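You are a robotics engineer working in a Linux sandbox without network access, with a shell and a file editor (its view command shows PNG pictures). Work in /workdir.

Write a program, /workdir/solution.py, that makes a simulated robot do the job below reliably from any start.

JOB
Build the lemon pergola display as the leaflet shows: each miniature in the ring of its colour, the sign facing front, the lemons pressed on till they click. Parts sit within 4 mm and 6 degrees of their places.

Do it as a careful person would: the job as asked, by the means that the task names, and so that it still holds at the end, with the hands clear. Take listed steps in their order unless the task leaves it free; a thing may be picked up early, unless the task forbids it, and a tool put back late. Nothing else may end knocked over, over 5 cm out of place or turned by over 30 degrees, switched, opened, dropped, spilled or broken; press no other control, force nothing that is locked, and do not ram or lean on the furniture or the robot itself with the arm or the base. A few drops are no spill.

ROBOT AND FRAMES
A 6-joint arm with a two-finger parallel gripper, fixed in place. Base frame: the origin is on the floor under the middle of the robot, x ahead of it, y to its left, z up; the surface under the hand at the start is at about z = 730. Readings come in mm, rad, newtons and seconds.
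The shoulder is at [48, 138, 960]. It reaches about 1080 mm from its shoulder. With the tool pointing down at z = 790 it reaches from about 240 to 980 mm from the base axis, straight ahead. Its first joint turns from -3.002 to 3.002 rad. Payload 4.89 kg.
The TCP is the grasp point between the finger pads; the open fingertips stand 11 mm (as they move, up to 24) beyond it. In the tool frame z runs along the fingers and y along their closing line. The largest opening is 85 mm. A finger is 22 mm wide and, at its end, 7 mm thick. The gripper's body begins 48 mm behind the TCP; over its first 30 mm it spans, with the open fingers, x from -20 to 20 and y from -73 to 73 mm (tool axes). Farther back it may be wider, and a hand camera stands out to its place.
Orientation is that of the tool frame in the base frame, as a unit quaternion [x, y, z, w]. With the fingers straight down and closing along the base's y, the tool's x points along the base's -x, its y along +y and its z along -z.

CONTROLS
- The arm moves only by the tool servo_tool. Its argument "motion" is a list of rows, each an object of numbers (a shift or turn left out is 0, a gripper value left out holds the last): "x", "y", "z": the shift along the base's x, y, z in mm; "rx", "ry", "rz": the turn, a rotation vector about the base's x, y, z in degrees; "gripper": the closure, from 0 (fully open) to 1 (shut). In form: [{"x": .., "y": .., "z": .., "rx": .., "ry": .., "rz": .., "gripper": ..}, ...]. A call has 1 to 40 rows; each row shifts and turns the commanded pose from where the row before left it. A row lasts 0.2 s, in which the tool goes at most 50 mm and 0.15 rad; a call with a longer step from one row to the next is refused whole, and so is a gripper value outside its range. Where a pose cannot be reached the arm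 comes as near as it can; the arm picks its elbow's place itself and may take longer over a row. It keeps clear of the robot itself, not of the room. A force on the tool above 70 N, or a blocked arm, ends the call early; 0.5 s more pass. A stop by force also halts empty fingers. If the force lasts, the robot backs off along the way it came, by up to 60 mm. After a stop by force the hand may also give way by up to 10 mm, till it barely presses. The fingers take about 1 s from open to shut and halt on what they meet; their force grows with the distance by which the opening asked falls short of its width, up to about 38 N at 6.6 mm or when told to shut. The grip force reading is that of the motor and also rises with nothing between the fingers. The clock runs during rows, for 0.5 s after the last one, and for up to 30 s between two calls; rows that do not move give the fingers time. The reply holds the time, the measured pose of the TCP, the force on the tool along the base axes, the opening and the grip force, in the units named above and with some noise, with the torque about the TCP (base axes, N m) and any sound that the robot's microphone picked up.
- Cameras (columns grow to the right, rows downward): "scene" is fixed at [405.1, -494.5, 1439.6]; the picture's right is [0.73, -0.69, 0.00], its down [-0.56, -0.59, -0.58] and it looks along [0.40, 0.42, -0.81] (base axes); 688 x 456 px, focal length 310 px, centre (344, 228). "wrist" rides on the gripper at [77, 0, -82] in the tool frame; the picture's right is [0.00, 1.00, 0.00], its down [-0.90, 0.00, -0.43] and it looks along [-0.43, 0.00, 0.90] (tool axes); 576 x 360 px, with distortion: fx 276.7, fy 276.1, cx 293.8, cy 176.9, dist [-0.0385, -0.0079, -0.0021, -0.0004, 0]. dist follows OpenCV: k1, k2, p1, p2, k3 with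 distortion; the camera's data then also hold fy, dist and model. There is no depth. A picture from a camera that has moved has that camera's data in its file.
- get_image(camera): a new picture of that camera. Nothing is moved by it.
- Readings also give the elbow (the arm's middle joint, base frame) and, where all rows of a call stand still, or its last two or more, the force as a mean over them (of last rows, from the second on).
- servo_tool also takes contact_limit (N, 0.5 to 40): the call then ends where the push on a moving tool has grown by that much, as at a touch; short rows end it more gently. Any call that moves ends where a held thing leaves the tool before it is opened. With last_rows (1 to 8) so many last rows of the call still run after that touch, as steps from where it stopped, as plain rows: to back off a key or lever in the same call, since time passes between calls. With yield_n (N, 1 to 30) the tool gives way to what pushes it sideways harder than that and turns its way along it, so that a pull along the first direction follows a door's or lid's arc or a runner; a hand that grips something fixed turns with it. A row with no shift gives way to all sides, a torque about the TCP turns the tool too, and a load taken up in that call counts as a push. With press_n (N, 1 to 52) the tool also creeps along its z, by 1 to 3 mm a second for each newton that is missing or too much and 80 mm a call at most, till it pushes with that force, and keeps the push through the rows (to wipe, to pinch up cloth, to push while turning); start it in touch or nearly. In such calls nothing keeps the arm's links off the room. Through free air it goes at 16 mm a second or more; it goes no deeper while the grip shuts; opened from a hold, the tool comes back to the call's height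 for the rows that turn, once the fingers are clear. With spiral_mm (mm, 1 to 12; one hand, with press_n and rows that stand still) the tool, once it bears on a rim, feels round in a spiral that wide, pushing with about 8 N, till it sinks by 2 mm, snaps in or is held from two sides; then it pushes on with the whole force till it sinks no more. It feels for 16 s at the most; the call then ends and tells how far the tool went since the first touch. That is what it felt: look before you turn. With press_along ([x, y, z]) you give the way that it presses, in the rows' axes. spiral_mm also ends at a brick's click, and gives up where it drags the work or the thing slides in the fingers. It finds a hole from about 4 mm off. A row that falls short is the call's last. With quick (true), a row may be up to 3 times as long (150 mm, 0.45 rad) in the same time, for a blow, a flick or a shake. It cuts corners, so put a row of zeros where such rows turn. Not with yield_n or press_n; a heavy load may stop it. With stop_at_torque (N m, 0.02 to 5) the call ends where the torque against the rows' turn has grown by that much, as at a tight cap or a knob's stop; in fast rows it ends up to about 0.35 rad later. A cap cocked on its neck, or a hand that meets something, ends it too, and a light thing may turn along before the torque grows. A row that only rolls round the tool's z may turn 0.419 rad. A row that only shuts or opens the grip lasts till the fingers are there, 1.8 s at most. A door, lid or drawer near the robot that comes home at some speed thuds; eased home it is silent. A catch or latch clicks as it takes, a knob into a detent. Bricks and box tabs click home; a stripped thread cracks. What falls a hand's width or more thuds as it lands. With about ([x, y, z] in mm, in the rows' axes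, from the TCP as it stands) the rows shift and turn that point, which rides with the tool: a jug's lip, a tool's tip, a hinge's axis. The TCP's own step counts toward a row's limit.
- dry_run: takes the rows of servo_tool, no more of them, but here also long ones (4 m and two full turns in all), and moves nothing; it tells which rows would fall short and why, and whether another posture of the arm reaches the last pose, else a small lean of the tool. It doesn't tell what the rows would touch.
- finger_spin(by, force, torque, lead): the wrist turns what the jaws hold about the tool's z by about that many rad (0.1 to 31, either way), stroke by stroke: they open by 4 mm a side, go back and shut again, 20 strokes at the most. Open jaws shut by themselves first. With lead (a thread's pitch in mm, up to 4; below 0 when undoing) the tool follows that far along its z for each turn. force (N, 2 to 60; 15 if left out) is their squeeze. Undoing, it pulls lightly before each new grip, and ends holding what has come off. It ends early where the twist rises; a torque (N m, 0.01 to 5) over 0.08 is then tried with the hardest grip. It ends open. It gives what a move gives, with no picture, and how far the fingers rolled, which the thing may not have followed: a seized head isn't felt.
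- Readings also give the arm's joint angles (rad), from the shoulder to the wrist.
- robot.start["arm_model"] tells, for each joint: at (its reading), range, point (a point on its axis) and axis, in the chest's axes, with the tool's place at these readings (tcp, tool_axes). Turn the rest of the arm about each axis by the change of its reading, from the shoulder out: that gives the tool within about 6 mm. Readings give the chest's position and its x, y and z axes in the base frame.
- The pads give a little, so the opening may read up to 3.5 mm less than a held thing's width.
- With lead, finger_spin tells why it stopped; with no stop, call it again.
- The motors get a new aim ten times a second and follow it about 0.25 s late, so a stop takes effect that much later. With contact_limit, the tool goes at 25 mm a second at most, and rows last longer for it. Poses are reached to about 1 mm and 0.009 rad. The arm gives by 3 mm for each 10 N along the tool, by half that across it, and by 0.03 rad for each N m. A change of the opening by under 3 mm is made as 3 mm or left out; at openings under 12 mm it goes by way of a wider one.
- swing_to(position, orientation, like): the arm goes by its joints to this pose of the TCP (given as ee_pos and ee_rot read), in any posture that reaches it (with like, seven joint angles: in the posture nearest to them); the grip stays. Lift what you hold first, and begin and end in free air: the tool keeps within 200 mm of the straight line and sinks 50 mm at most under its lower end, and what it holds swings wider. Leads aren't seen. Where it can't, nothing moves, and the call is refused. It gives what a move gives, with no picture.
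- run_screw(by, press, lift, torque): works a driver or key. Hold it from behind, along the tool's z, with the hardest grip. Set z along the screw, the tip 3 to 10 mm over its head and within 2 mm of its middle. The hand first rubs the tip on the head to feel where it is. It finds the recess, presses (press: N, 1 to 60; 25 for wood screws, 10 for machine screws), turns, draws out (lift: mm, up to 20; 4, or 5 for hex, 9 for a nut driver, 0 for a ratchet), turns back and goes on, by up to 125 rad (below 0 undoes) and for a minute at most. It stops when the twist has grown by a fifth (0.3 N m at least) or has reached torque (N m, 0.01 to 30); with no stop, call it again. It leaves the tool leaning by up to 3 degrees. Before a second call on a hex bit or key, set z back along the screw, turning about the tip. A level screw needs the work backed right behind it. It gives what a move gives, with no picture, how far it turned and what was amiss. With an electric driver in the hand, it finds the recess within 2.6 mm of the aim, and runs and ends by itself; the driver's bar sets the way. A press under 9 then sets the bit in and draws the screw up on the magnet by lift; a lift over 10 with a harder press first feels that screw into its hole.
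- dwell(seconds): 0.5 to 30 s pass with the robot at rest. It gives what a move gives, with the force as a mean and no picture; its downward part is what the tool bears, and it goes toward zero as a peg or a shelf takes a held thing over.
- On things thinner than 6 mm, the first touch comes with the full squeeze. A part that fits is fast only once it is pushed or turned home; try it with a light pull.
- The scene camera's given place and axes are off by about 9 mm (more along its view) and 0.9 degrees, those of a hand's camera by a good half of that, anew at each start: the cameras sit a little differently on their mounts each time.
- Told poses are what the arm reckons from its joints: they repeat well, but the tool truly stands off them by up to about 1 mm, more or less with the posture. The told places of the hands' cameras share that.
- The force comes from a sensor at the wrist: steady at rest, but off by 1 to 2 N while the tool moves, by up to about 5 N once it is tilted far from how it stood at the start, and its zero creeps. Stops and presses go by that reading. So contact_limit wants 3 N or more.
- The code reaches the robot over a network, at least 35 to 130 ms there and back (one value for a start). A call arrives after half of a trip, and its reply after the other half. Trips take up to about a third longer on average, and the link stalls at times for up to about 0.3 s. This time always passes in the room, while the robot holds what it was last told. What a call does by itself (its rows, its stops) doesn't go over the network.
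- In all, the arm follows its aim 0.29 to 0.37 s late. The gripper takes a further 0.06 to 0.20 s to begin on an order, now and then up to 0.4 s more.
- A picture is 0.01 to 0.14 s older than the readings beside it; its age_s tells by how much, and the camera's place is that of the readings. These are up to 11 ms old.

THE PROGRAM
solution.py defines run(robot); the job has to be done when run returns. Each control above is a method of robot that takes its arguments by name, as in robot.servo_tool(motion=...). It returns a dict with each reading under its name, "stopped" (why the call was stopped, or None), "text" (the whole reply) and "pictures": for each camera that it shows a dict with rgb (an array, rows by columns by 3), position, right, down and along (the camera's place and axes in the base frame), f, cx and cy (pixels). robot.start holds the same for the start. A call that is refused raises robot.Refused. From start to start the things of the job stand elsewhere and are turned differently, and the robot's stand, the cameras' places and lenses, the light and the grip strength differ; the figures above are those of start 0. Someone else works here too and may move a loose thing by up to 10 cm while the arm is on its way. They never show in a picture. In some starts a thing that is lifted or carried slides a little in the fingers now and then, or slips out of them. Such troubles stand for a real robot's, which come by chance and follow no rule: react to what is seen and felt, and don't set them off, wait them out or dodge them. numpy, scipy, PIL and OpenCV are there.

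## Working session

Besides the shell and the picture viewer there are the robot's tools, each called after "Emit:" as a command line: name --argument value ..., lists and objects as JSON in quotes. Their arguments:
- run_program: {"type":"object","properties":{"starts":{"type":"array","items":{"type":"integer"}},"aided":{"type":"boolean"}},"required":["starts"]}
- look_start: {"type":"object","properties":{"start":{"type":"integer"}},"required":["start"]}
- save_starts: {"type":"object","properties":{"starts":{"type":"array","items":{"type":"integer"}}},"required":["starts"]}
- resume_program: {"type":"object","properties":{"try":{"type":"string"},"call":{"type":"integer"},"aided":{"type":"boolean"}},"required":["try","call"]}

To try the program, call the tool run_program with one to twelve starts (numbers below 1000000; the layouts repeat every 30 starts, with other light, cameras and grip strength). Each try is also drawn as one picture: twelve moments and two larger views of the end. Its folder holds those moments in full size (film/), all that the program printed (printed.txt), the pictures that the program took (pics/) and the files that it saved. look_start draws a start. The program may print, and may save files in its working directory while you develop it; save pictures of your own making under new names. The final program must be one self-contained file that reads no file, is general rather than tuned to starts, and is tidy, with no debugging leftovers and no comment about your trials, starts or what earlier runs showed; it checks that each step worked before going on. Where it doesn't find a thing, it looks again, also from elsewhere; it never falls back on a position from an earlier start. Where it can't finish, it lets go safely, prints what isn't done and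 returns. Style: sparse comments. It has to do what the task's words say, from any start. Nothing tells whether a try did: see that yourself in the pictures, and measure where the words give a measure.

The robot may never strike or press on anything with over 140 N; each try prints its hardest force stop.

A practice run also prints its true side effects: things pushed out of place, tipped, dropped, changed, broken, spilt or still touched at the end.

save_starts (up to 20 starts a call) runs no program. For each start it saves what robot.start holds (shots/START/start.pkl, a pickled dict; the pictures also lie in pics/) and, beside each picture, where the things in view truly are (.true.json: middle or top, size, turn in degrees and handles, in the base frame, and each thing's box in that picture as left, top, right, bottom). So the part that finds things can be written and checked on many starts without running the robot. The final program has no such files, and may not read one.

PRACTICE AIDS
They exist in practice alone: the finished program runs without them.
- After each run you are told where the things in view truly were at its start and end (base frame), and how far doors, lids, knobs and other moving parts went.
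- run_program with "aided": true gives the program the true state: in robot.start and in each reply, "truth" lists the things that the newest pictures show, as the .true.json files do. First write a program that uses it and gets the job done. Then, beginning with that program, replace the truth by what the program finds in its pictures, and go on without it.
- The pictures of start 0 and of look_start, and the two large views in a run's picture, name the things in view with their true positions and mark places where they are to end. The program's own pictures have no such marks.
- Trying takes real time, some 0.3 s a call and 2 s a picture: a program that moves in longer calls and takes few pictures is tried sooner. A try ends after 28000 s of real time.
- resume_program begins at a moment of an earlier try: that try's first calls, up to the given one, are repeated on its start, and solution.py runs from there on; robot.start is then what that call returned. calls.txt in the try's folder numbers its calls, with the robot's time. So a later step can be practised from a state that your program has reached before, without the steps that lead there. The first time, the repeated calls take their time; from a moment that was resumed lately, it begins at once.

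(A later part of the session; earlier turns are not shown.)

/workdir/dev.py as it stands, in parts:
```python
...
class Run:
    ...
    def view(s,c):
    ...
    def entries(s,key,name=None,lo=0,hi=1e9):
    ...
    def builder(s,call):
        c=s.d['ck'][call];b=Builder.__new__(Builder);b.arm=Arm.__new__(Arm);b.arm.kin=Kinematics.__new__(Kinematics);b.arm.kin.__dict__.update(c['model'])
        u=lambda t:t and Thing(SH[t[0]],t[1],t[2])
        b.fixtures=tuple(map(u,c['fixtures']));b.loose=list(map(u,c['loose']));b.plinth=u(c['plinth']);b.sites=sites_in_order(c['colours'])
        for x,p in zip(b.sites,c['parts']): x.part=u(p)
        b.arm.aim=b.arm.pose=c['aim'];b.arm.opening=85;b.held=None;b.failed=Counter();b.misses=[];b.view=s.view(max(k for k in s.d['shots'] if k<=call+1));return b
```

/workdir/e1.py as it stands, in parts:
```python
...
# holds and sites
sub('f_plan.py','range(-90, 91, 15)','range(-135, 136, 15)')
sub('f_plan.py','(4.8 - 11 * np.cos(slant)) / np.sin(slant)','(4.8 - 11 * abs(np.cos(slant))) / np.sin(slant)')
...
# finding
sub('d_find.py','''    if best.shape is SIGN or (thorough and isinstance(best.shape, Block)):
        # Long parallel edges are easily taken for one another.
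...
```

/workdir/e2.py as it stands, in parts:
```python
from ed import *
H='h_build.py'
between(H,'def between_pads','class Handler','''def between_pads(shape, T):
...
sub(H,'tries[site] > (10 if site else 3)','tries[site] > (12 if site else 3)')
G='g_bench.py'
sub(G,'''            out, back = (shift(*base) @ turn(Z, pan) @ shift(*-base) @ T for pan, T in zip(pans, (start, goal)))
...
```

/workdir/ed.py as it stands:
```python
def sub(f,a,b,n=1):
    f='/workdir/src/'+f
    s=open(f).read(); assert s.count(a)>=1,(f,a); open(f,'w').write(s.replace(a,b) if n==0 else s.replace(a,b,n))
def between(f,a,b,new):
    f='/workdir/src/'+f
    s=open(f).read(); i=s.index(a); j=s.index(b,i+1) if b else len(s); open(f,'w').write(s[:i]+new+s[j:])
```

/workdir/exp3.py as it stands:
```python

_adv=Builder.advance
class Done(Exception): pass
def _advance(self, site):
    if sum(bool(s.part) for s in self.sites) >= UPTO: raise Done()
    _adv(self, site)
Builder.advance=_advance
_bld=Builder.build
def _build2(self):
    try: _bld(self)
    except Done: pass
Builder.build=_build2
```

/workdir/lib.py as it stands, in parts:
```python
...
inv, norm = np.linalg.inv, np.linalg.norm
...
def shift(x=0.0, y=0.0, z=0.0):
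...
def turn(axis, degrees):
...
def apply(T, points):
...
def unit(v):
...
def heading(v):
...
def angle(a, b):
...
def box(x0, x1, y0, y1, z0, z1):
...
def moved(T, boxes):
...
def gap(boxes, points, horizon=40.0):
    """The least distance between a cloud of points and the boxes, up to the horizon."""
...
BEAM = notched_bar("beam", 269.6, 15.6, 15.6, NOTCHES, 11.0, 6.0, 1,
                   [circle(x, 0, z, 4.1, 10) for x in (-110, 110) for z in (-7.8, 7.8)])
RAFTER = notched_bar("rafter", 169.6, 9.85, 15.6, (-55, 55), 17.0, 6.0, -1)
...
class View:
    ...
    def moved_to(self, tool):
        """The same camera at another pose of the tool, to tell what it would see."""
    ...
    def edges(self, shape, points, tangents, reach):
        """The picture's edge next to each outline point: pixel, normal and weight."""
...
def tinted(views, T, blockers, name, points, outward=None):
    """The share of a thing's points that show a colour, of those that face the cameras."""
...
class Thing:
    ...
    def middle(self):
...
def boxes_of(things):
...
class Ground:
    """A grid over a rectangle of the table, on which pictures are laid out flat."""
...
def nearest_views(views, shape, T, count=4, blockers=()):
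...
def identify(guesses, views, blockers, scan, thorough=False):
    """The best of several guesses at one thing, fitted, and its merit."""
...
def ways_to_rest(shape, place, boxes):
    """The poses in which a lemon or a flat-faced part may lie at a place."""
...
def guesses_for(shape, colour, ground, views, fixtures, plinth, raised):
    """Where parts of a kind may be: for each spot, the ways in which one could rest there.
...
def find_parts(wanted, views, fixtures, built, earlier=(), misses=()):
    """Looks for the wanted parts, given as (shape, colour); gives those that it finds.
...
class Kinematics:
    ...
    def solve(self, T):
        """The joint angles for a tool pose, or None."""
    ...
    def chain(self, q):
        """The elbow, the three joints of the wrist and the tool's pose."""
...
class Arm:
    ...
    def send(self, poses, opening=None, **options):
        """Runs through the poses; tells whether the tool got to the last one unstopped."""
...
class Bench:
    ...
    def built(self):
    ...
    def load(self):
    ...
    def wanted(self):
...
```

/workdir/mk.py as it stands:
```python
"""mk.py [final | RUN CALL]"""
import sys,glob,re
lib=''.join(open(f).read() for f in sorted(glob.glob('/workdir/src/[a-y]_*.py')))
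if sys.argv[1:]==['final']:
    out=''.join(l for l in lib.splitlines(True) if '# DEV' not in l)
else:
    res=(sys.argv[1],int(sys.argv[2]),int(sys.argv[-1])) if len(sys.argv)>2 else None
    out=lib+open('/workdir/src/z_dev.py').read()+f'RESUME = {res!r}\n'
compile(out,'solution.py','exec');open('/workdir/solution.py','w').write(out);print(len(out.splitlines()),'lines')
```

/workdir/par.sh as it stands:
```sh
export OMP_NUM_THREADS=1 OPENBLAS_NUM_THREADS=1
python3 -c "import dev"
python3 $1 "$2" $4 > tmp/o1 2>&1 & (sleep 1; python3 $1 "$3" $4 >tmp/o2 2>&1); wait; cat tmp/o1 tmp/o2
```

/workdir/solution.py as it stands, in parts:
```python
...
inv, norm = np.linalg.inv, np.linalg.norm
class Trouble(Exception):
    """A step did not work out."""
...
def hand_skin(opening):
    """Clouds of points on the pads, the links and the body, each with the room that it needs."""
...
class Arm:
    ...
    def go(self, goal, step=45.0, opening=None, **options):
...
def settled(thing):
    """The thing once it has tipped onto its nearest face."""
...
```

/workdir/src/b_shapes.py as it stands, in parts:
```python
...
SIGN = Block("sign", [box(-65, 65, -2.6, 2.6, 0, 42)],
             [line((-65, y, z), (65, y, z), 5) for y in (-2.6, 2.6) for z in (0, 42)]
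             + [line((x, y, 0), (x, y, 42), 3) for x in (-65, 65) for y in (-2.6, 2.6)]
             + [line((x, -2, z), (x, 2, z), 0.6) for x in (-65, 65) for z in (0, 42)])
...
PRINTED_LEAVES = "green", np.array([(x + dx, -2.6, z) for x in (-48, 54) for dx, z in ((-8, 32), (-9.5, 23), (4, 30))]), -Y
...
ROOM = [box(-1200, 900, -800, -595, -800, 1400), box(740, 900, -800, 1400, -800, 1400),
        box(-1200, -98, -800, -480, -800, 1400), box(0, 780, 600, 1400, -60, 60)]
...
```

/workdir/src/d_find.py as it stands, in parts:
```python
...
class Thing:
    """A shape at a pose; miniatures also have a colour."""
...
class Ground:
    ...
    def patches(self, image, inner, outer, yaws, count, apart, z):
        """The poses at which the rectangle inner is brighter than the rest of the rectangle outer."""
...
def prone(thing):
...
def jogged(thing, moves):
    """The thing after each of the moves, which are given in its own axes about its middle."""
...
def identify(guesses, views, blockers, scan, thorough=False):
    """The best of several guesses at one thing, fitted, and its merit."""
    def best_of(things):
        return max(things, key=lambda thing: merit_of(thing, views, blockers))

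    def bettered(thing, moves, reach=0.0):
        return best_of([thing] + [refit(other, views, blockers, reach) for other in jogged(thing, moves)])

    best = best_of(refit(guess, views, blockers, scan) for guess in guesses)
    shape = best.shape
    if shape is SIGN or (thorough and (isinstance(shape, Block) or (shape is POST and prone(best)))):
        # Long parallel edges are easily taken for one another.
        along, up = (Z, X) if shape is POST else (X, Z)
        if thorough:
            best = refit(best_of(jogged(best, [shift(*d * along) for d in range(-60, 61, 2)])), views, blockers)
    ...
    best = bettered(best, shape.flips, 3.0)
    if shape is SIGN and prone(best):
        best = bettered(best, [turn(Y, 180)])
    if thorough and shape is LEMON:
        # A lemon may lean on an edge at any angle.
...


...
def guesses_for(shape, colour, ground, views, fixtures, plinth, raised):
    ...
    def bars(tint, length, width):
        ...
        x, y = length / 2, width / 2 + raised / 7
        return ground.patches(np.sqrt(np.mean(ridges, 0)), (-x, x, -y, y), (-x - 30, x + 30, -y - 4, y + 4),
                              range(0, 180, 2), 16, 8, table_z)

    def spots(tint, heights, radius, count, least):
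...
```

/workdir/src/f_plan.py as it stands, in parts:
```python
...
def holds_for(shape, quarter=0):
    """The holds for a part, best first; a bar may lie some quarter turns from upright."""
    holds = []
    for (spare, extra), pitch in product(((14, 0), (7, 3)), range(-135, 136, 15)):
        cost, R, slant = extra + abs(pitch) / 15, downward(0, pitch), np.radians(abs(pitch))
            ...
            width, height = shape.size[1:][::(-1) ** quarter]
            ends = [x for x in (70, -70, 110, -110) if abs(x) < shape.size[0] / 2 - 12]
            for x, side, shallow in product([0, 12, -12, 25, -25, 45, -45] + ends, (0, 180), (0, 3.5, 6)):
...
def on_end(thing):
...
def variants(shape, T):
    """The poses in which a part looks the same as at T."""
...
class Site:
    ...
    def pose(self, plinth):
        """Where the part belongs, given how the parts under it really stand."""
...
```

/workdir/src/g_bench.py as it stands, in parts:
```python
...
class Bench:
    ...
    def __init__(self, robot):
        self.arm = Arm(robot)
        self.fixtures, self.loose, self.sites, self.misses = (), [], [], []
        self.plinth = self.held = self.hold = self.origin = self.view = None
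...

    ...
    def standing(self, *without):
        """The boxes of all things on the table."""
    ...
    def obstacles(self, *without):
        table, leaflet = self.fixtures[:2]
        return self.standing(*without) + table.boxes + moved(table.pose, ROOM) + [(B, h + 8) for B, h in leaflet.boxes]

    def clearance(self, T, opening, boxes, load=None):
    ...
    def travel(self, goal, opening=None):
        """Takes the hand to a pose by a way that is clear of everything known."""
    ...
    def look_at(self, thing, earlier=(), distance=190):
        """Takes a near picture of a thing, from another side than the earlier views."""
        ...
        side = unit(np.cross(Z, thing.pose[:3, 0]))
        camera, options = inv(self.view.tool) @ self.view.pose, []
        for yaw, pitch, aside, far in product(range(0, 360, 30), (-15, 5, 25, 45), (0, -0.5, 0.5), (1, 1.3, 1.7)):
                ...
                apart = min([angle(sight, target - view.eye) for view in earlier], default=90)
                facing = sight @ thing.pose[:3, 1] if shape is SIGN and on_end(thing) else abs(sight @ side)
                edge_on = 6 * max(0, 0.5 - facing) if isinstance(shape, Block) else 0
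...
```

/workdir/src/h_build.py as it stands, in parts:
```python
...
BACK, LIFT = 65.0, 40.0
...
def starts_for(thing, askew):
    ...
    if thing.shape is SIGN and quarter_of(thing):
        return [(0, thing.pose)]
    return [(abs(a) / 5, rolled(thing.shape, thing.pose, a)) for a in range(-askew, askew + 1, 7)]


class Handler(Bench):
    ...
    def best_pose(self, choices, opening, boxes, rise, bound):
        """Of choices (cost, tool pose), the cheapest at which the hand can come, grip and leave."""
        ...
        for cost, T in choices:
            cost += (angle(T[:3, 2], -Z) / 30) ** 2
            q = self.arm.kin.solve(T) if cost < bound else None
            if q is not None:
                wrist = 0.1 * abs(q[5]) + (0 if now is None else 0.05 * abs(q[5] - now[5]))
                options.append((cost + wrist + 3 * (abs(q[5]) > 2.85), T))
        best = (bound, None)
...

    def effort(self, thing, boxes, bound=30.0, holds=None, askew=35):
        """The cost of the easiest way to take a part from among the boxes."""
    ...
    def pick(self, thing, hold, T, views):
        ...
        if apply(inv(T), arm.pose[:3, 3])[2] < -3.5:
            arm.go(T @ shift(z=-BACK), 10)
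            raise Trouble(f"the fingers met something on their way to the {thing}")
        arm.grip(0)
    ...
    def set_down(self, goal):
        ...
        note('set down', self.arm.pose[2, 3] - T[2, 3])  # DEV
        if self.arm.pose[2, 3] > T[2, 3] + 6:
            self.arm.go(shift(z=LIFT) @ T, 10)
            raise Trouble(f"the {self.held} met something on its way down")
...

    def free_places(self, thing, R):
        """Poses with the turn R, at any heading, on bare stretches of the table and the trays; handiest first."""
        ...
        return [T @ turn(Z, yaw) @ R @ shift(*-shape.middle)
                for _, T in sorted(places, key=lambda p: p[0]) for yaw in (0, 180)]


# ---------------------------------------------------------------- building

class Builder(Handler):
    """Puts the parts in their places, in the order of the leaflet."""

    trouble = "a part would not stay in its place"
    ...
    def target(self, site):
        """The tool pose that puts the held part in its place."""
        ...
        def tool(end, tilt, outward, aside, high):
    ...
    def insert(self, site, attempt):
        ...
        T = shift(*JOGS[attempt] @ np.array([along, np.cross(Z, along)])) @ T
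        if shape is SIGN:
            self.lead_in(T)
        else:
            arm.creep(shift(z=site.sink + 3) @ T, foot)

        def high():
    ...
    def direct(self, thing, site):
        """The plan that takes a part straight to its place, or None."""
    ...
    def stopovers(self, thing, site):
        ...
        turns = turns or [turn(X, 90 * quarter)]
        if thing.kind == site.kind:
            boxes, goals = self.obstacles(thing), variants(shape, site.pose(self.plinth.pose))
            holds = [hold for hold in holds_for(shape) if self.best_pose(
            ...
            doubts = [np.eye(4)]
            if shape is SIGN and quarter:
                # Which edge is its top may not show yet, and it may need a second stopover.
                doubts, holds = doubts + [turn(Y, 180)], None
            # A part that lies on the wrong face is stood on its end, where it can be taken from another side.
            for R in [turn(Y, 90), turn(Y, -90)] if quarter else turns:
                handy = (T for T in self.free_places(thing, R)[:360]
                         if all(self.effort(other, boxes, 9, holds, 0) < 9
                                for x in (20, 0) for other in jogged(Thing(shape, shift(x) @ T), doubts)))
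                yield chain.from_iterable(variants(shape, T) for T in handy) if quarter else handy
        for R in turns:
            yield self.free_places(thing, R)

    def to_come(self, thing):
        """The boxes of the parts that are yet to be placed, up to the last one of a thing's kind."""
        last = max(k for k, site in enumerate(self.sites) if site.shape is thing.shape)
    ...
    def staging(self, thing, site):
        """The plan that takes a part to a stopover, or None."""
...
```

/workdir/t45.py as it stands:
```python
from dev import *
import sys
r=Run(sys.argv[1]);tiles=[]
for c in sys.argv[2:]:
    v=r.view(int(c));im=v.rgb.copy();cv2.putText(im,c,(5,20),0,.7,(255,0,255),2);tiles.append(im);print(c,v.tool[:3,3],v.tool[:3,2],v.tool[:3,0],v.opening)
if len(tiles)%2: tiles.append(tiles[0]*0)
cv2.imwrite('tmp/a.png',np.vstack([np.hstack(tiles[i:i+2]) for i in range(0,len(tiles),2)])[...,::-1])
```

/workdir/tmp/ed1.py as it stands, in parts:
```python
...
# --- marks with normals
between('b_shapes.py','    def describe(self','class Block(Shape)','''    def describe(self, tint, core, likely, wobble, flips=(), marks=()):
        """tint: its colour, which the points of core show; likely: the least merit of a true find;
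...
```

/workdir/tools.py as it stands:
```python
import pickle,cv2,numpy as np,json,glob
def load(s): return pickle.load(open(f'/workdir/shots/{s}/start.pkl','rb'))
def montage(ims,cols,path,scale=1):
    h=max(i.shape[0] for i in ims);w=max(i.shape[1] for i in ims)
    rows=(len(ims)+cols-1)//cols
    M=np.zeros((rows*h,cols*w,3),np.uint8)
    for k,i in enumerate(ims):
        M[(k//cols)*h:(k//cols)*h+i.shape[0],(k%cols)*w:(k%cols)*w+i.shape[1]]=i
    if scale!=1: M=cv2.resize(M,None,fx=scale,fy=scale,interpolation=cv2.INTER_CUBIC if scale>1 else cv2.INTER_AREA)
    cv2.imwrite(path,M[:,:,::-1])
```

Emit:
resume_program --try "038_start23" --call 226

```text
start 23: the program ran to its end; ended at 388 s after 18 calls; force stops 0; side effects: none; picture: runs/042_start23/film.png
truly, at the start (base frame, mm): tiled pergola plinth middle [770.0, -127.0, 744.0], turned -84.0 degrees; chestnut post middle [867.0, 270.0, 831.0], turned -93.0 degrees; chestnut post middle [864.0, 202.0, 831.0], turned -93.0 degrees; chestnut post middle [860.0, 134.0, 831.0], turned -93.0 degrees; chestnut post middle [857.0, 66.0, 831.0], turned -93.0 degrees; notched beam middle [905.0, -482.0, 754.0], turned -94.0 degrees; notched beam middle [857.0, -478.0, 754.0], turned -94.0 degrees; pergola rafter middle [724.0, -353.0, 754.0], turned -94.0 degrees; pergola rafter middle [720.0, -403.0, 754.0], turned -94.0 degrees; pergola rafter middle [717.0, -453.0, 754.0], turned -94.0 degrees; pergola rafter middle [713.0, -503.0, 754.0], turned -94.0 degrees; lemon display miniature middle [764.0, 115.0, 789.0], turned -80.0 degrees; melon display miniature middle [772.0, 286.0, 789.0], turned -113.0 degrees; pistachio display miniature middle [762.0, 58.0, 789.0],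 turned -69.0 degrees; aniseed display miniature middle [767.0, 172.0, 789.0], turned -91.0 degrees; berry display miniature middle [783.0, 226.0, 789.0], turned 59.0 degrees
truly, at the end (base frame, mm): tiled pergola plinth middle [770.0, -127.0, 744.0], turned -84.0 degrees; chestnut post middle [867.0, 270.0, 831.0], turned -93.0 degrees; chestnut post middle [864.0, 202.0, 831.0], turned -93.0 degrees; chestnut post middle [860.0, 134.0, 831.0], turned -93.0 degrees; chestnut post middle [857.0, 66.0, 831.0], turned -93.0 degrees; notched beam middle [905.0, -483.0, 754.0], turned -94.0 degrees; notched beam middle [857.0, -479.0, 754.0], turned -94.0 degrees; pergola rafter middle [724.0, -354.0, 754.0], turned -94.0 degrees; pergola rafter middle [720.0, -404.0, 754.0], turned -94.0 degrees; pergola rafter middle [716.0, -454.0, 754.0], turned -94.0 degrees; pergola rafter middle [713.0, -504.0, 754.0], turned -94.0 degrees; lemon display miniature middle [766.0, -41.0, 803.0], turned -104.0 degrees; melon display miniature middle [771.0, -84.0, 801.0], turned -167.0 degrees; pistachio display miniature middle [776.0, -127.0, 801.0], turned -108.0 degrees; aniseed display miniature middle [779.0, -168.0, 801.0], turned -131.0 degrees; berry display miniature middle [784.0, -211.0, 801.0], turned 5.0 degrees
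Not placed: 1 x sign, 4 x post, 2 x beam, 4 x rafter, 4 x lemon; a part would not stay in its place.
calls 244 cpu 1
```

```bash
cd /workdir && cat > t55.py <<'E'
from dev import *
r=Run('038');b=r.builder(226);k=b.arm.kin;print(k.base,k.hand,k.wrist,k.aside)
D=pickle.load(open('runs/042_start23/dry.pkl','rb'));print(len(D));print(D[0][1][:400])
for T,t in D:
    q=k.solve(T);c=k.chain(q)
    print(T[:2,3],round(heading(T[:,2])),c[1].round(),c[2].round(),'BODY' if 'body' in t else 'short' if 'row 4' in t else 'ok')
E
python3 t55.py
```

```text
[ 60.   -0.1 960.1] 242.06010000000003 99.94093999999998 134.04919999999998
15
every row is in reach
[ 350. -400.] 45 [  45. -568.  851.] [ 179. -571.  851.] ok
[ 350. -250.] 0 [ -17. -202.  851.] [ 108. -250.  851.] ok
[ 350. -250.] 45 [  45. -416.  851.] [ 179. -421.  851.] ok
[ 350. -100.] 45 [  45. -264.  851.] [ 179. -271.  851.] ok
[ 420. -400.] 45 [ 115. -584.  851.] [ 249. -571.  851.] ok
[ 420. -250.] 45 [ 116. -438.  851.] [ 249. -421.  851.] ok
[ 420. -100.] 45 [ 117. -297.  851.] [ 249. -271.  851.] ok
[420.  50.] 45 [ 123. -168.  851.] [ 249. -121.  851.] ok
[ 490. -400.] 45 [ 188. -599.  851.] [ 319. -571.  851.] ok
[ 490. -250.] 45 [ 190. -458.  851.] [ 319. -421.  851.] ok
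[ 490. -100.] 45 [ 195. -323.  851.] [ 319. -271.  851.] ok
[ 560. -400.] 0 [ 189. -438.  651.] [ 318. -400.  651.] ok
[ 560. -400.] 45 [ 261. -613.  851.] [ 389. -571.  851.] ok
[ 560. -250.] 45 [ 266. -475.  851.] [ 389. -421.  851.] ok
[ 560. -100.] 45 [ 275. -343.  851.] [ 389. -271.  851.] ok
```

```bash
cd /workdir && cat > p6.py <<'E'
from ed import *
between('h_build.py','''        if thing.kind == site.kind:
            boxes, goals = self.obstacles(thing), variants''','''        for R in turns:
            yield self.free_places''','''        if shape is SIGN and quarter:
            # Should it turn out to stand on its head, it is laid down again, to be taken at its other end.
            turns = [turn(X, 90), turn(X, -90)]
            yield self.brink_places(thing)
        elif thing.kind == site.kind:
            boxes, goals = self.obstacles(thing), variants(shape, site.pose(self.plinth.pose))
            holds = [hold for hold in holds_for(shape) if self.best_pose(
                [(hold.cost, T @ hold.tool) for T in goals], hold.opening, boxes, site.sink + 15, 8)[0] < 8]
            # A bar that lies on the wrong face is stood on its end, where it can be taken from another side.
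            for R in [turn(Y, 90)] if quarter else turns:
                handy = (T for T in self.free_places(thing, R)[:360]
                         if all(self.effort(Thing(shape, shift(x) @ T), boxes, 9, holds, 0) < 9 for x in (20, 0)))
                yield chain.from_iterable(variants(shape, T) for T in handy) if quarter else handy
''')
sub('h_build.py','''                for _, T in sorted(places, key=lambda p: p[0]) for yaw in (0, 180)]
''','''                for _, T in sorted(places, key=lambda p: p[0]) for yaw in (0, 180)]

    def brink_places(self, sign):
        """Poses upright across the table's front edge, where a level hand can hold the sign's end by its edges."""
        poses = [self.fixtures[0].pose @ shift(y=y) @ turn(Z, yaw) @ shift(x=28) @ turn(Z, side)
                 for y, yaw, side in product(range(-350, 401, 50), (0, -20, 20), (0, 180))]
        return [T for T in poses if gap(self.standing(sign), apply(T, SIGN.skin)) > 8]
''')
sub('f_plan.py','''    holds = []
    for (spare''','''    if shape is SIGN and quarter == 2:
        return sorted(holds_for(SIGN, 1) + holds_for(SIGN, 3), key=lambda hold: hold.cost)
    holds = []
    for (spare''')
sub('f_plan.py','''(70, -70, 110, -110) if abs(x) < shape.size[0] / 2 - 12]''','''(52, -52, 70, -70, 110, -110) if abs(x) < shape.size[0] / 2 - 12]''')
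sub('g_bench.py','''facing = sight @ thing.pose[:3, 1] if shape is SIGN and on_end(thing) else abs(sight @ side)''','''facing = sight @ thing.pose[:3, 1] if unread else abs(sight @ side)''')
sub('g_bench.py','''        camera, options = inv(self.view.tool)''','''        # Only its face tells which way up a sign has been stood.
        unread = shape is SIGN and abs(thing.pose[2, 2]) > 0.9 and target[0] < self.fixtures[0].pose[0, 3] + 50
        camera, options = inv(self.view.tool)''')
sub('g_bench.py','''        return self.standing(*without) + table.boxes + moved(table.pose, ROOM) + [(B, h + 8) for B, h in leaflet.boxes]
''','''        room = table.boxes + moved(table.pose, ROOM) + moved(shift(*self.arm.kin.base), STAND)
        return self.standing(*without) + room + [(B, half + 8) for B, half in leaflet.boxes]
''')
sub('b_shapes.py','''SLANT = ''','''# The robot's stand and foot, counted from its shoulder.
STAND = [box(-400, 130, -200, 200, -960, -162), box(-80, 80, -80, 80, -162, 0)]
SLANT = ''')
sub('d_find.py','''    if shape is SIGN and prone(best):
        best = bettered(best, [turn(Y, 180)])
''','''    if shape is SIGN:
        both = jogged(best, [np.eye(4), turn(Y, 180)])
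        leaves = [tinted(views, thing.pose, blockers, *PRINTED_LEAVES) for thing in both]
        best = both[int(leaves[1] > leaves[0] + 0.3)]
''')
E
python3 p6.py; cat > t56.py <<'E'
from dev import *
import sys
class Stub:
    def __init__(s,arm): s.arm=arm
    def __call__(s,poses,opening=None,**k):
        s.arm.aim=s.arm.pose=poses[-1];s.n=len(poses);s.poses=poses
        if opening: s.arm.opening=opening
        return True
for name in sys.argv[1].split():
    r=Run(name);ck=[c for c,v in sorted(r.d['ck'].items()) if sum(map(bool,v['parts']))==5][0]
    for roll in (90,-90):
        b=r.builder(ck);b.arm.send=Stub(b.arm);site=b.sites[5];t=[t for t in b.loose if t.shape is SIGN][0]
        t.pose=b.free_places(t,turn(X,roll))[3];out=f'{name} front {b.fixtures[0].pose[0,3]:.0f} {roll}'
        for step in range(2 if roll>0 else 1):
            t0=time.time();p=b.staging(t,site)
            if not p: out+=' NONE';break
            c,h,pick,place=p;goal=place@inv(h.tool);out+=f' | {time.time()-t0:.0f}s c {c:.1f} tilts {angle(pick[:3,2],-Z):.0f} {angle(place[:3,2],-Z):.0f} x {h.tool[0,3]:.0f} to {goal[:2,3].round()} q4 {b.arm.kin.solve(place)[4]:.2f}'
            try:
                b.arm.opening=h.opening;b.travel(pick@shift(z=-BACK))
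                b.arm.aim=b.arm.pose=shift(z=40)@pick;b.arm.opening=42;b.loose.remove(t);b.held=Thing(SIGN,inv(h.tool));b.travel(shift(z=48)@place)
                out+=f' n {b.arm.send.n} out {min(apply(T@b.held.pose,SIGN.middle)[0] for T in b.arm.send.poses)-b.fixtures[0].pose[0,3]:.0f}'
                b.held=None;t.pose=goal;b.loose.append(t);b.arm.aim=place@shift(z=-BACK);b.arm.opening=56
                b.look=lambda:b.view.moved_to(b.arm.aim);v=b.look_at(t);w=b.look_at(t,[v])
                if step==0:
                    d=b.direct(t,site);out+=f' facing {unit(t.middle-v.eye)@t.pose[:3,1]:.2f} {unit(t.middle-w.eye)@t.pose[:3,1]:.2f} direct {d and round(d[0],1)}'
                    t.pose=jogged(t,[turn(Y,180)])[0].pose
            except Trouble as e: out+=f' TROUBLE {e}';break
        print(out,flush=True)
E
ls -d runs/0{2[0-9],3[0-2]}* | tr '\n' ' '; bash par.sh t56.py "032_start22 032_start23 032_start24" "032_start25 032_start26 032_start27"
```

```text
runs/020_start2 runs/020_start3 runs/020_start4 runs/020_start7 runs/020_start8 runs/021_start0 runs/021_start1 runs/021_start3 runs/021_start5 runs/021_start7 runs/022_start0 runs/022_start1 runs/022_start6 runs/022_start7 runs/022_start9 runs/023_start0 runs/024_start6 runs/025_start10 runs/025_start11 runs/025_start12 runs/025_start13 runs/025_start14 runs/026_start10 runs/027_start11 runs/027_start13 runs/027_start14 runs/027_start15 runs/027_start16 runs/027_start17 runs/028_start16 runs/028_start17 runs/028_start18 runs/028_start19 runs/028_start20 runs/028_start21 runs/029_start17 runs/030_start17 runs/031_start19 runs/032_start22 runs/032_start23 runs/032_start24 runs/032_start25 runs/032_start26 runs/032_start27 032_start22 front 601 90 | 3s c 12.6 tilts 0 90 x 52 to [627.  96.] q4 0.26 n 32 out -49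 facing 0.64 0.52 direct 4.9 | 1s c 12.4 tilts 90 0 x -52 to [799. 272.] q4 1.57 n 32 out 26
032_start22 front 601 -90 | 3s c 12.4 tilts 0 90 x -52 to [627.  96.] q4 0.26 n 32 out -49 facing 0.53 0.44 direct 4.9
032_start23 front 549 90 | 2s c 12.2 tilts 0 90 x 52 to [576. -53.] q4 0.58 n 34 out 26 facing 0.65 0.52 direct 4.5 | 1s c 12.4 tilts 90 0 x -52 to [766. 263.] q4 1.57 n 32 out 26
032_start23 front 549 -90 | 2s c 12.5 tilts 0 90 x -52 to [576. -53.] q4 0.58 n 41 out 26 facing 0.65 0.52 direct 4.3
032_start24 front 498 90 | 2s c 12.2 tilts 0 90 x 52 to [524.  -2.] q4 0.61 n 34 out 26 facing 0.57 0.57 direct 4.5 | 1s c 12.3 tilts 90 0 x -52 to [704. 255.] q4 1.57 n 33 out 26
032_start24 front 498 -90 | 2s c 12.5 tilts 0 90 x -52 to [524.  -2.] q4 0.61 n 41 out 26 facing 0.65 0.54 direct 8.0
032_start25 front 399 90 | 3s c 12.4 tilts 0 90 x 52 to [ 425. -106.] q4 0.96 n 38 out 26 facing 0.65 0.53 direct 4.7 | 1s c 12.4 tilts 90 0 x -52 to [583. 193.] q4 1.57 n 34 out 26
032_start25 front 399 -90 | 3s c 12.8 tilts 0 90 x -52 to [ 425. -106.] q4 0.96 n 41 out 26 facing 0.68 0.43 direct 5.2
032_start26 front 499 90 | 2s c 12.4 tilts 0 90 x 52 to [525.  47.] q4 0.52 n 36 out 26 facing 0.50 0.53 direct 5.8 | 1s c 12.4 tilts 90 0 x -52 to [699. 595.] q4 1.57 n 35 out 26
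032_start26 front 499 -90 | 2s c 12.7 tilts 0 90 x -52 to [525.  47.] q4 0.52 n 41 out 26 facing 0.65 0.54 direct 5.6
032_start27 front 548 90 | 2s c 12.3 tilts 0 90 x 52 to [575.  98.] q4 0.33 n 35 out 26 facing 0.50 0.52 direct 5.6 | 1s c 12.4 tilts 90 0 x -52 to [747. 235.] q4 1.57 n 31 out 26
032_start27 front 548 -90 | 2s c 12.4 tilts 0 90 x -52 to [575.  98.] q4 0.33 n 41 out 26 facing 0.64 0.52 direct 5.9
```

```bash
cd /workdir && python3 - <<'E'
from ed import *
sub('h_build.py','3 * (abs(q[5]) > 2.85), T))','3 * (abs(q[5]) > 2.85 or q[4] < 0.4), T))')
E
python3 mk.py 038_start23 226 && cat exp3.py >> solution.py && echo "UPTO=6;MAX_TROUBLES=3" >> solution.py
```

```text
2179 lines
```

Emit:
resume_program --try "038_start23" --call 226

```text
start 23: the program ran to its end; ended at 481 s after 51 calls; force stops 0; side effects: none; picture: runs/043_start23/film.png
truly, at the start (base frame, mm): tiled pergola plinth middle [770.0, -127.0, 744.0], turned -84.0 degrees; chestnut post middle [867.0, 270.0, 831.0], turned -93.0 degrees; chestnut post middle [864.0, 202.0, 831.0], turned -93.0 degrees; chestnut post middle [860.0, 134.0, 831.0], turned -93.0 degrees; chestnut post middle [857.0, 66.0, 831.0], turned -93.0 degrees; notched beam middle [905.0, -482.0, 754.0], turned -94.0 degrees; notched beam middle [857.0, -478.0, 754.0], turned -94.0 degrees; pergola rafter middle [724.0, -353.0, 754.0], turned -94.0 degrees; pergola rafter middle [720.0, -403.0, 754.0], turned -94.0 degrees; pergola rafter middle [717.0, -453.0, 754.0], turned -94.0 degrees; pergola rafter middle [713.0, -503.0, 754.0], turned -94.0 degrees; lemon display miniature middle [764.0, 115.0, 789.0], turned -80.0 degrees; melon display miniature middle [772.0,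 286.0, 789.0], turned -113.0 degrees; pistachio display miniature middle [762.0, 58.0, 789.0], turned -69.0 degrees; aniseed display miniature middle [767.0, 172.0, 789.0], turned -91.0 degrees; berry display miniature middle [783.0, 226.0, 789.0], turned 59.0 degrees
truly, at the end (base frame, mm): tiled pergola plinth middle [770.0, -127.0, 744.0], turned -84.0 degrees; chestnut post middle [867.0, 270.0, 831.0], turned -93.0 degrees; chestnut post middle [864.0, 202.0, 831.0], turned -93.0 degrees; chestnut post middle [860.0, 134.0, 831.0], turned -93.0 degrees; chestnut post middle [857.0, 66.0, 831.0], turned -93.0 degrees; notched beam middle [905.0, -483.0, 754.0], turned -94.0 degrees; notched beam middle [857.0, -479.0, 754.0], turned -94.0 degrees; pergola rafter middle [724.0, -354.0, 754.0], turned -94.0 degrees; pergola rafter middle [720.0, -404.0, 754.0], turned -94.0 degrees; pergola rafter middle [716.0, -454.0, 754.0], turned -94.0 degrees; pergola rafter middle [713.0, -504.0, 754.0], turned -94.0 degrees; lemon display miniature middle [766.0, -41.0, 803.0], turned -104.0 degrees; melon display miniature middle [771.0, -84.0, 801.0], turned -167.0 degrees; pistachio display miniature middle [776.0, -127.0, 801.0], turned -108.0 degrees; aniseed display miniature middle [779.0, -168.0, 801.0], turned -131.0 degrees; berry display miniature middle [784.0, -211.0, 801.0], turned 5.0 degrees
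Not placed: 4 x post, 2 x beam, 4 x rafter, 4 x lemon; a part would not stay in its place.
calls 277 cpu 11
```

```bash
cd /workdir && cut -c1-170 runs/043_start23/log.txt | grep -v creep
```

```text
 228  384.5 --- checkpoint 5 cpu 0.55
 232  392.4 inspect sign [649.1 -121.4 732.1] [-0.4 -0.0 -0.6] tilt 89.91 merit 1.00
 232  392.4 stage sign 12.40 tilts 0.23 90.00 open 56 [-52.0 -20.2 21.0] to [519.6 -53.9 750.9]
 235  400.0 hover [-0.1 0.1 -0.0] merit 1.01
 237  405.9 shut 42.10 [0.4 -0.2 2.7] [-0.3 0.1 1.0]
 242  415.9 in hand 0 [0.0 0.1 -0.0] [-0.0 0.0 -0.0] merit 0.65
 242  415.9 in hand 0.05 [0.0 0.0 -3.7] [-0.0 1.0 -0.0] merit 0.70
 242  415.9 in hand 0.17 [2.3 -0.4 -2.0] [0.3 3.8 -0.0] merit 0.63
 248  426.0 set down 0.01
 250  429.5 --- checkpoint 5 cpu 5.77
 254  437.5 inspect sign [578.6 -53.6 750.3] [3.7 -1.5 -0.6] tilt 1.65 merit 0.82
 254  437.5 plan 4.35 tilts 1.65 0.00 open 19 [-0.0 0.0 59.3]
 257  445.7 hover [-0.1 0.1 -0.0] merit 0.72
 259  451.0 shut 4.70 [-0.2 0.1 0.6] [-0.3 -0.5 0.0]
 264  456.8 in hand 0 [0.1 -0.0 -0.0] [0.0 -0.0 0.0] merit 0.64
 264  456.8   track [-0.2 0.1 0.2] -0.03 [0.95 131]
 266  458.6   track [0.3 0.0 -0.0] 0.01 [0.90 58]
 270  469.9 led in -1.00 None [0.2 -0.7 1.1] [-0.1 -0.0 0.0]
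 271  471.8 lowered high -0.53 [0.3 0.5] [0.1 0.7 0.9] [-0.1 -0.0 0.0]
 276  478.3   track [0.1 0.1 -0.1] 0.03 [0.92 262]
 276  478.3 measure sign [-1.1 0.2 -0.5] 1.10 merit 0.91
 276  478.3 --- checkpoint 6 cpu 11.31
```

```bash
cd /workdir && python3 mk.py 036_start25 258; cat sm.sh lg.sh
```

```text
2179 lines
#!/bin/bash
# summary of runs: sm.sh 022
for d in /workdir/runs/$1_start*; do n=$(basename $d); echo "=== $n"; ./lg.sh $n 'TROUBLE|STOP|CRASH|stage|hemmed|tight|set down|touch|thud|crash|pop|press ' ${2:-170} | head -${3:-22}
./lg.sh $n 'lowered|inspect' 200 | awk '{if($3=="inspect"){printf "\n%s:", substr($4,1,3)} else printf " %.1f",$5}' | tr '\n' ' '; echo; done
#!/bin/bash
# lg.sh RUN [grep-pattern] 
cat /workdir/runs/$1*/log.txt | sed 's/stopped in row \([0-9]*\):.*got/row \1/; s/  */ /g' | grep -E "${2:-.}" | cut -c1-${3:-200}
```

Emit:
resume_program --try "036_start25" --call 258

```text
start 25: the program ran to its end; ended at 1383 s after 331 calls; force stops 0; side effects: pg lemon3 on the floor; picture: runs/044_start25/film.png
truly, at the start (base frame, mm): tiled pergola plinth middle [605.0, -33.0, 744.0], turned 156.0 degrees; chestnut post middle [681.0, 380.0, 831.0], turned -89.0 degrees; chestnut post middle [681.0, 312.0, 831.0], turned -89.0 degrees; chestnut post middle [682.0, 244.0, 831.0], turned -89.0 degrees; chestnut post middle [683.0, 176.0, 831.0], turned -89.0 degrees; notched beam middle [799.0, -407.0, 738.0], turned 88.0 degrees; notched beam middle [706.0, -382.0, 754.0], turned -94.0 degrees; pergola rafter middle [602.0, -221.0, 744.0], turned -107.0 degrees; pergola rafter middle [568.0, -309.0, 754.0], turned -94.0 degrees; pergola rafter middle [545.0, -366.0, 754.0], turned 87.0 degrees; pergola rafter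 middle [562.0, -409.0, 754.0], turned -94.0 degrees; lemon display miniature middle [587.0, 220.0, 789.0], turned -76.0 degrees; melon display miniature middle [586.0, 391.0, 789.0], turned -109.0 degrees; pistachio display miniature middle [588.0, 163.0, 789.0], turned -65.0 degrees; aniseed display miniature middle [587.0, 277.0, 789.0], turned -87.0 degrees; berry display miniature middle [586.0, 334.0, 789.0], turned -98.0 degrees
truly, at the end (base frame, mm): tiled pergola plinth middle [605.0, -33.0, 744.0], turned 156.0 degrees; chestnut post middle [681.0, 380.0, 831.0], turned -89.0 degrees; chestnut post middle [681.0, 312.0, 831.0], turned -89.0 degrees; chestnut post middle [682.0, 244.0, 831.0], turned -89.0 degrees; chestnut post middle [683.0, 176.0, 831.0], turned -89.0 degrees; notched beam middle [799.0, -407.0, 738.0], turned 88.0 degrees; notched beam middle [706.0, -383.0, 754.0], turned -93.0 degrees; pergola rafter middle [602.0, -221.0, 744.0], turned -107.0 degrees; pergola rafter middle [568.0, -309.0, 754.0], turned -93.0 degrees; pergola rafter middle [546.0, -364.0, 754.0], turned 84.0 degrees; pergola rafter middle [568.0, -388.0, 751.0], turned -148.0 degrees; lemon display miniature middle [682.0, -72.0, 801.0], turned -105.0 degrees; melon display miniature middle [642.0, -54.0, 801.0], turned -147.0 degrees; pistachio display miniature middle [603.0, -38.0, 801.0], turned -90.0 degrees; aniseed display miniature middle [563.0, -19.0, 801.0], turned -113.0 degrees; berry display miniature middle [524.0, -3.0, 801.0], turned -137.0 degrees
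Not placed: 1 x sign, 4 x post, 2 x beam, 4 x rafter, 4 x lemon; the fingers met something on their way to the rafter.
calls 589 cpu 830
```

```bash
cd /workdir && grep -E "TROUBLE|stage|STOP|sign|surveyed|hemmed|SOUND|CRASH" runs/044_start25/log.txt | cut -c1-170 | head -70
```

```text
 264  508.2 inspect sign [561.8 -431.0 748.4] [0.4 -13.5 -28.6] tilt 109.01 merit 0.69
 268  514.4 TROUBLE the rafter is not where it was
 302  587.3 surveyed 13 15 [-0.1 -0.1 -0.1]
 302  587.3 hemmed in sign [561.6 -431.6 748.0] 30.00
 306  623.9 inspect sign [561.3 -431.0 748.3] [-0.3 0.6 0.3] tilt 109.08 merit 0.65
 310  631.7 stage rafter 0.20 tilts 0.30 0.00 open 24 [12.0 -0.0 19.2] to [493.9 467.4 757.4]
 315  644.4 TROUBLE the fingers met something on their way to the rafter
 349  710.8 surveyed 13 15 [0.2 0.1 0.2]
 349  710.8 hemmed in sign [561.5 -431.4 748.1] 30.00
 353  747.3 inspect sign [561.5 -431.0 748.4] [-0.0 0.4 0.3] tilt 71.02 merit 0.62
 357  754.2 stage rafter 0.36 tilts 0.45 0.00 open 24 [-12.0 0.0 19.2] to [529.2 469.9 757.4]
 362  767.8 TROUBLE the fingers met something on their way to the rafter
 396  838.8 surveyed 13 15 [0.0 -0.1 -0.2]
 400  876.1 inspect sign [561.2 -431.2 748.3] [-0.0 2.0 -3.0] tilt 70.92 merit 0.65
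 404  883.7 stage rafter 0.80 tilts 0.23 0.00 open 24 [0.0 -0.0 19.2] to [504.8 474.0 757.4]
 409  894.3 TROUBLE the fingers met something on their way to the rafter
 443  960.0 surveyed 13 15 [-0.0 -0.0 0.0]
 447  995.1 inspect sign [561.1 -431.6 747.5] [-0.8 -18.0 -25.9] tilt 108.79 merit 0.60
 451 1002.5 stage rafter 0.85 tilts 0.29 0.00 open 24 [25.0 -0.0 19.2] to [482.6 461.0 757.3]
 456 1013.5 TROUBLE the fingers met something on their way to the rafter
 490 1081.5 surveyed 13 15 [0.1 0.1 -0.0]
 490 1081.5 hemmed in sign [561.5 -431.6 747.9] 30.00
 494 1117.1 inspect sign [561.6 -431.0 748.1] [0.1 0.6 0.1] tilt 71.02 merit 0.66
 498 1123.7 stage rafter 0.96 tilts 0.48 0.00 open 24 [-0.0 0.0 19.2] to [539.9 475.4 757.3]
 503 1137.2 TROUBLE the fingers met something on their way to the rafter
 537 1208.3 surveyed 13 15 [-0.2 -0.0 -0.1]
 537 1208.3 hemmed in sign [561.6 -432.3 747.4] 30.00
 541 1244.0 inspect sign [561.5 -431.1 748.1] [-0.2 1.2 0.6] tilt 70.94 merit 0.67
 545 1251.3 stage rafter 1.02 tilts 0.32 0.00 open 24 [-25.0 0.0 19.2] to [482.9 461.2 757.2]
 550 1264.5 TROUBLE the fingers met something on their way to the rafter
 584 1335.9 surveyed 13 15 [0.1 -0.1 0.1]
 588 1374.5 inspect sign [382.9 250.9 726.6] [-16.8 50.7 -31.9] tilt 76.30 merit 0.39
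 588 1374.5 TROUBLE the sign is not where it was
```

```bash
cd /workdir && ./lg.sh 044 . 150 | sed -n 1,22p; python3 t45.py 044 262 268 308 313 >/dev/null
```

```text
 260 499.7 --- checkpoint 5 cpu 0.99
 264 508.2 inspect sign [561.8 -431.0 748.4] [0.4 -13.5 -28.6] tilt 109.01 merit 0.69
 268 514.4 inspect rafter [561.6 -405.8 752.6] [0.8 2.3 -3.0] tilt 13.62 merit 0.27
 268 514.4 TROUBLE the rafter is not where it was
 302 587.3 surveyed 13 15 [-0.1 -0.1 -0.1]
 302 587.3 --- checkpoint 5 cpu 149.39
 302 587.3 hemmed in sign [561.6 -431.6 748.0] 30.00
 306 623.9 inspect sign [561.3 -431.0 748.3] [-0.3 0.6 0.3] tilt 109.08 merit 0.65
 310 631.7 inspect rafter [545.6 -364.6 754.5] [0.0 0.0 -0.3] tilt 0.30 merit 0.76
 310 631.7 stage rafter 0.20 tilts 0.30 0.00 open 24 [12.0 -0.0 19.2] to [493.9 467.4 757.4]
 313 638.6 hover [0.2 -0.1 -0.0] merit 0.72
 315 644.4 TROUBLE the fingers met something on their way to the rafter
 349 710.8 surveyed 13 15 [0.2 0.1 0.2]
 349 710.8 --- checkpoint 5 cpu 280.86
 349 710.8 hemmed in sign [561.5 -431.4 748.1] 30.00
 353 747.3 inspect sign [561.5 -431.0 748.4] [-0.0 0.4 0.3] tilt 71.02 merit 0.62
 357 754.2 inspect rafter [545.4 -364.8 754.4] [-0.3 -0.1 -0.3] tilt 0.45 merit 0.77
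 357 754.2 stage rafter 0.36 tilts 0.45 0.00 open 24 [-12.0 0.0 19.2] to [529.2 469.9 757.4]
 360 762.2 hover [-0.0 0.1 0.0] merit 0.61
 362 767.8 TROUBLE the fingers met something on their way to the rafter
 396 838.8 surveyed 13 15 [0.0 -0.1 -0.2]
 396 838.8 --- checkpoint 5 cpu 392.11
```

View /workdir/tmp/a.png

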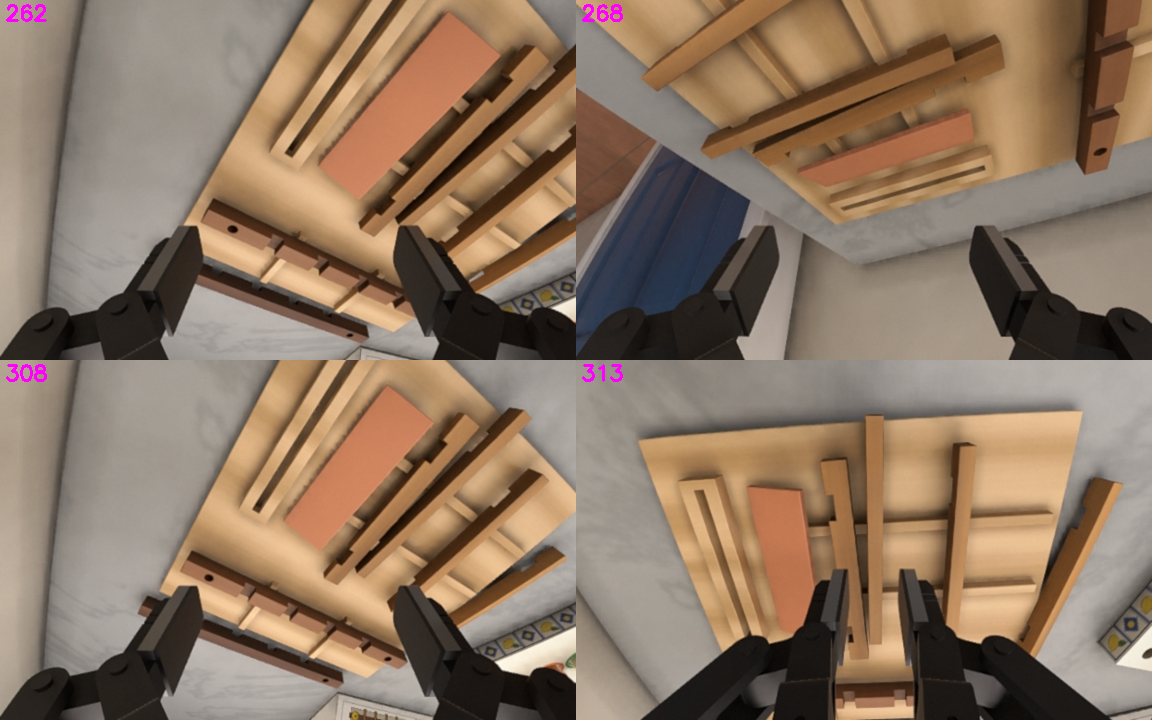

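```bash
cd /workdir && cat > t57.py <<'E'
from dev import *
import sys
r=Run('044')
for ck in map(int,sys.argv[1].split()):
    b=r.builder(ck);vs=list(r.entries('surveyed',None,ck,ck))[0][2]
    table=b.fixtures[0].pose[:3,3];ground=Ground(table[:2]-[30,600],table[:2]+[640,600],2.0);known=boxes_of(b.built());trays=boxes_of(b.fixtures[2:])
    print(ck,len(vs))
    for raised in (0,22):
      for k,poses in enumerate(guesses_for(RAFTER,None,ground,vs,b.fixtures,b.plinth,raised)):
        if abs(poses[0][1,3]+385)>30 or abs(poses[0][0,3]-560)>80: continue
        near=nearest_views(vs,RAFTER,poses[0],4,known)
        t,m=identify([Thing(RAFTER,T) for T in poses],near,known+trays,9.0)
        print(' ',raised,k,poses[0][:3,3].round(),round(heading(poses[0][:,0])),'->',t.middle.round(),round(heading(t.pose[:,0])),t.pose[:3,2],f'{m:.2f}')
    oth=boxes_of([t for t in b.loose if t.shape is RAFTER])
    for yaw in (0,4,8):
        poses=ways_to_rest(RAFTER,shift(568,-388,730)@turn(Z,yaw),trays);near=nearest_views(vs,RAFTER,poses[0],4,known)
        t,m=identify([Thing(RAFTER,T) for T in poses],near,known+trays+oth,9.0);print('  true',t.middle.round(),round(heading(t.pose[:,0])),t.pose[:3,2],f'{m:.2f}')
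E
bash par.sh t57.py 302 349
```

```text
302 17
  0 6 [ 557. -375.  754.] 2 -> [ 562. -366.  755.] -6 [ 0.   -0.01  1.  ] 0.58
  22 4 [ 555. -377.  754.] 176 -> [ 565. -367.  755.] 174 [ 0.   -0.01  1.  ] 0.57
  true [ 568. -387.  751.] -3 [ 0.05  1.   -0.04] 0.68
  true [ 568. -387.  752.] -3 [ 0.05  1.   -0.03] 0.68
  true [ 568. -387.  751.] -3 [ 0.04  1.   -0.04] 0.68
349 17
  0 2 [ 555. -374.  754.] 0 -> [ 563. -367.  755.] -6 [0. 0. 1.] 0.57
  22 1 [ 553. -376.  754.] 176 -> [ 566. -367.  754.] 174 [0.   0.02 1.  ] 0.55
  true [ 568. -386.  752.] -3 [0.04 1.   0.06] 0.71
  true [ 568. -386.  752.] -3 [0.04 1.   0.06] 0.71
  true [ 568. -386.  752.] -3 [0.04 1.   0.06] 0.71
```

```bash
cd /workdir && cat > p6.py <<'E'
from ed import *
sub('d_find.py','''        return ground.patches(np.sqrt(np.mean(ridges, 0)), (-x, x, -y, y), (-x - 30, x + 30, -y - 4, y + 4),
                              range(0, 180, 2), 16, 8, table_z)
''','''        seeds = ground.patches(np.sqrt(np.mean(ridges, 0)), (-x, x, -y, y), (-x - 30, x + 30, -y - 4, y + 4),
                               range(0, 180, 2), 16, 8, table_z)
        # Two bars side by side make a single ridge.
        return seeds + [T @ shift(y=aside) for T in seeds[:8] for aside in (-12, 12) if not raised]
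''')
sub('h_build.py','''        return [(0, thing.pose)]
''','''        return [(0, thing.pose), (2, settled(thing).pose)]
''')
sub('h_build.py','''            yield self.brink_places(thing)
''','''            if abs(thing.pose[2, 2]) < 0.1:
                yield self.brink_places(thing)
''')
sub('h_build.py','''        if self.arm.pose[2, 3] > T[2, 3] + 6:
''','''        feelers = np.vstack([self.load(), hand_skin(round(self.arm.opening))[0][0]])
        if apply(self.arm.pose, feelers)[:, 2].min() > apply(T, self.load())[:, 2].min() + 6:
''')
sub('h_build.py','''            arm.go(T @ shift(z=-BACK), 10)
            raise Trouble(f"the fingers met something''','''            self.snags.append(T[:3, 3])
            arm.go(T @ shift(z=-BACK), 10)
            raise Trouble(f"the fingers met something''')
sub('h_build.py','''            cost += (angle(T[:3, 2], -Z) / 30) ** 2
''','''            cost += (angle(T[:3, 2], -Z) / 30) ** 2 + sum(max(0, 4 - norm(T[:3, 3] - p) / 15) for p in self.snags)
''')
sub('g_bench.py','''        self.fixtures, self.loose, self.sites, self.misses = (), [], [], []''','''        self.fixtures, self.loose, self.sites, self.misses, self.snags = (), [], [], [], []''')
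E
python3 p6.py; bash par.sh t35.py "044:302" "044:349"; python3 mk.py 036_start25 258 && cat exp3.py >> solution.py && echo "UPTO=16;MAX_TROUBLES=5" >> solution.py
```

```text
044:302 14/15 62s
    NEW sign [ 562. -432.  748.] [0.09 0.94 0.32] 0.58
    NEW rafter [ 561. -408.  756.] [0.   0.04 1.  ] -1.00
    GONE sign [ 562. -432.  748.] [-0.09 -0.94 -0.32]
044:349 13/15 58s
    NEW sign [ 561. -431.  748.] [-0.1  -0.94 -0.33] 0.60
    GONE sign [ 562. -431.  748.] [0.1  0.94 0.33]
2184 lines
```

```bash
cd /workdir && sed -i 's/b.misses=\[\];/b.misses=[];b.snags=[];/' dev.py && bash par.sh t57.py 302 349 | grep -v true
```

```text
302 17
  0 6 [ 557. -375.  754.] 2 -> [ 562. -366.  755.] -6 [ 0.   -0.01  1.  ] 0.58
  0 28 [ 558. -387.  754.] 2 -> [ 548. -386.  752.] -2 [ 0.04  1.   -0.04] 0.51
  0 29 [ 557. -363.  754.] 2 -> [ 546. -365.  755.] -6 [0.   0.01 1.  ] 0.78
  22 4 [ 555. -377.  754.] 176 -> [ 565. -367.  755.] 174 [ 0.   -0.01  1.  ] 0.57
349 17
  0 2 [ 555. -374.  754.] 0 -> [ 563. -367.  755.] -6 [0. 0. 1.] 0.57
  0 20 [ 555. -386.  754.] 0 -> [ 568. -386.  753.] -2 [0.06 0.21 0.98] 0.50
  0 21 [ 555. -362.  754.] 0 -> [ 555. -366.  754.] -6 [0.   0.02 1.  ] 0.61
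  22 1 [ 553. -376.  754.] 176 -> [ 566. -367.  754.] 174 [0.   0.02 1.  ] 0.55
```

```bash
cd /workdir && cat > t58.py <<'E'
from dev import *
import sys,lib
name,ck=sys.argv[1].split(':');r=Run(name);ck=int(ck);b=r.builder(ck);vs=list(r.entries('surveyed',None,ck,ck))[0][2]
early=r.builder(max(c for c in r.d['ck'] if c<ck)).loose
F=find_parts(b.wanted(),vs,b.fixtures,b.built(),early)
for f in F:
    if f.shape in (RAFTER,BEAM): print(f,f.middle.round(),round(heading(f.pose[:,0])),f.pose[:3,2],round(getattr(f,'merit',-1),2))
E
bash par.sh t58.py 044:349 044:396
```

```text
beam [ 799. -408.  738.] 88 [ 0.03 -0.   -1.  ] 0.88
beam [ 706. -383.  754.] 86 [-0.01  0.    1.  ] 0.81
rafter [ 546. -365.  755.] 174 [0.   0.02 1.  ] 0.78
rafter [ 602. -222.  744.] 164 [0.01 0.24 0.97] 0.71
rafter [ 568. -310.  755.] 176 [ 0.   -0.01  1.  ] 0.7
beam [ 799. -408.  738.] 88 [ 0.03 -0.01 -1.  ] 0.88
beam [ 706. -383.  754.] 86 [-0.  0.  1.] 0.81
rafter [ 602. -221.  744.] 164 [0.01 0.22 0.98] 0.74
rafter [ 545. -365.  754.] 174 [0.   0.02 1.  ] 0.74
rafter [ 568. -310.  754.] 176 [-0.    0.01  1.  ] 0.71
```

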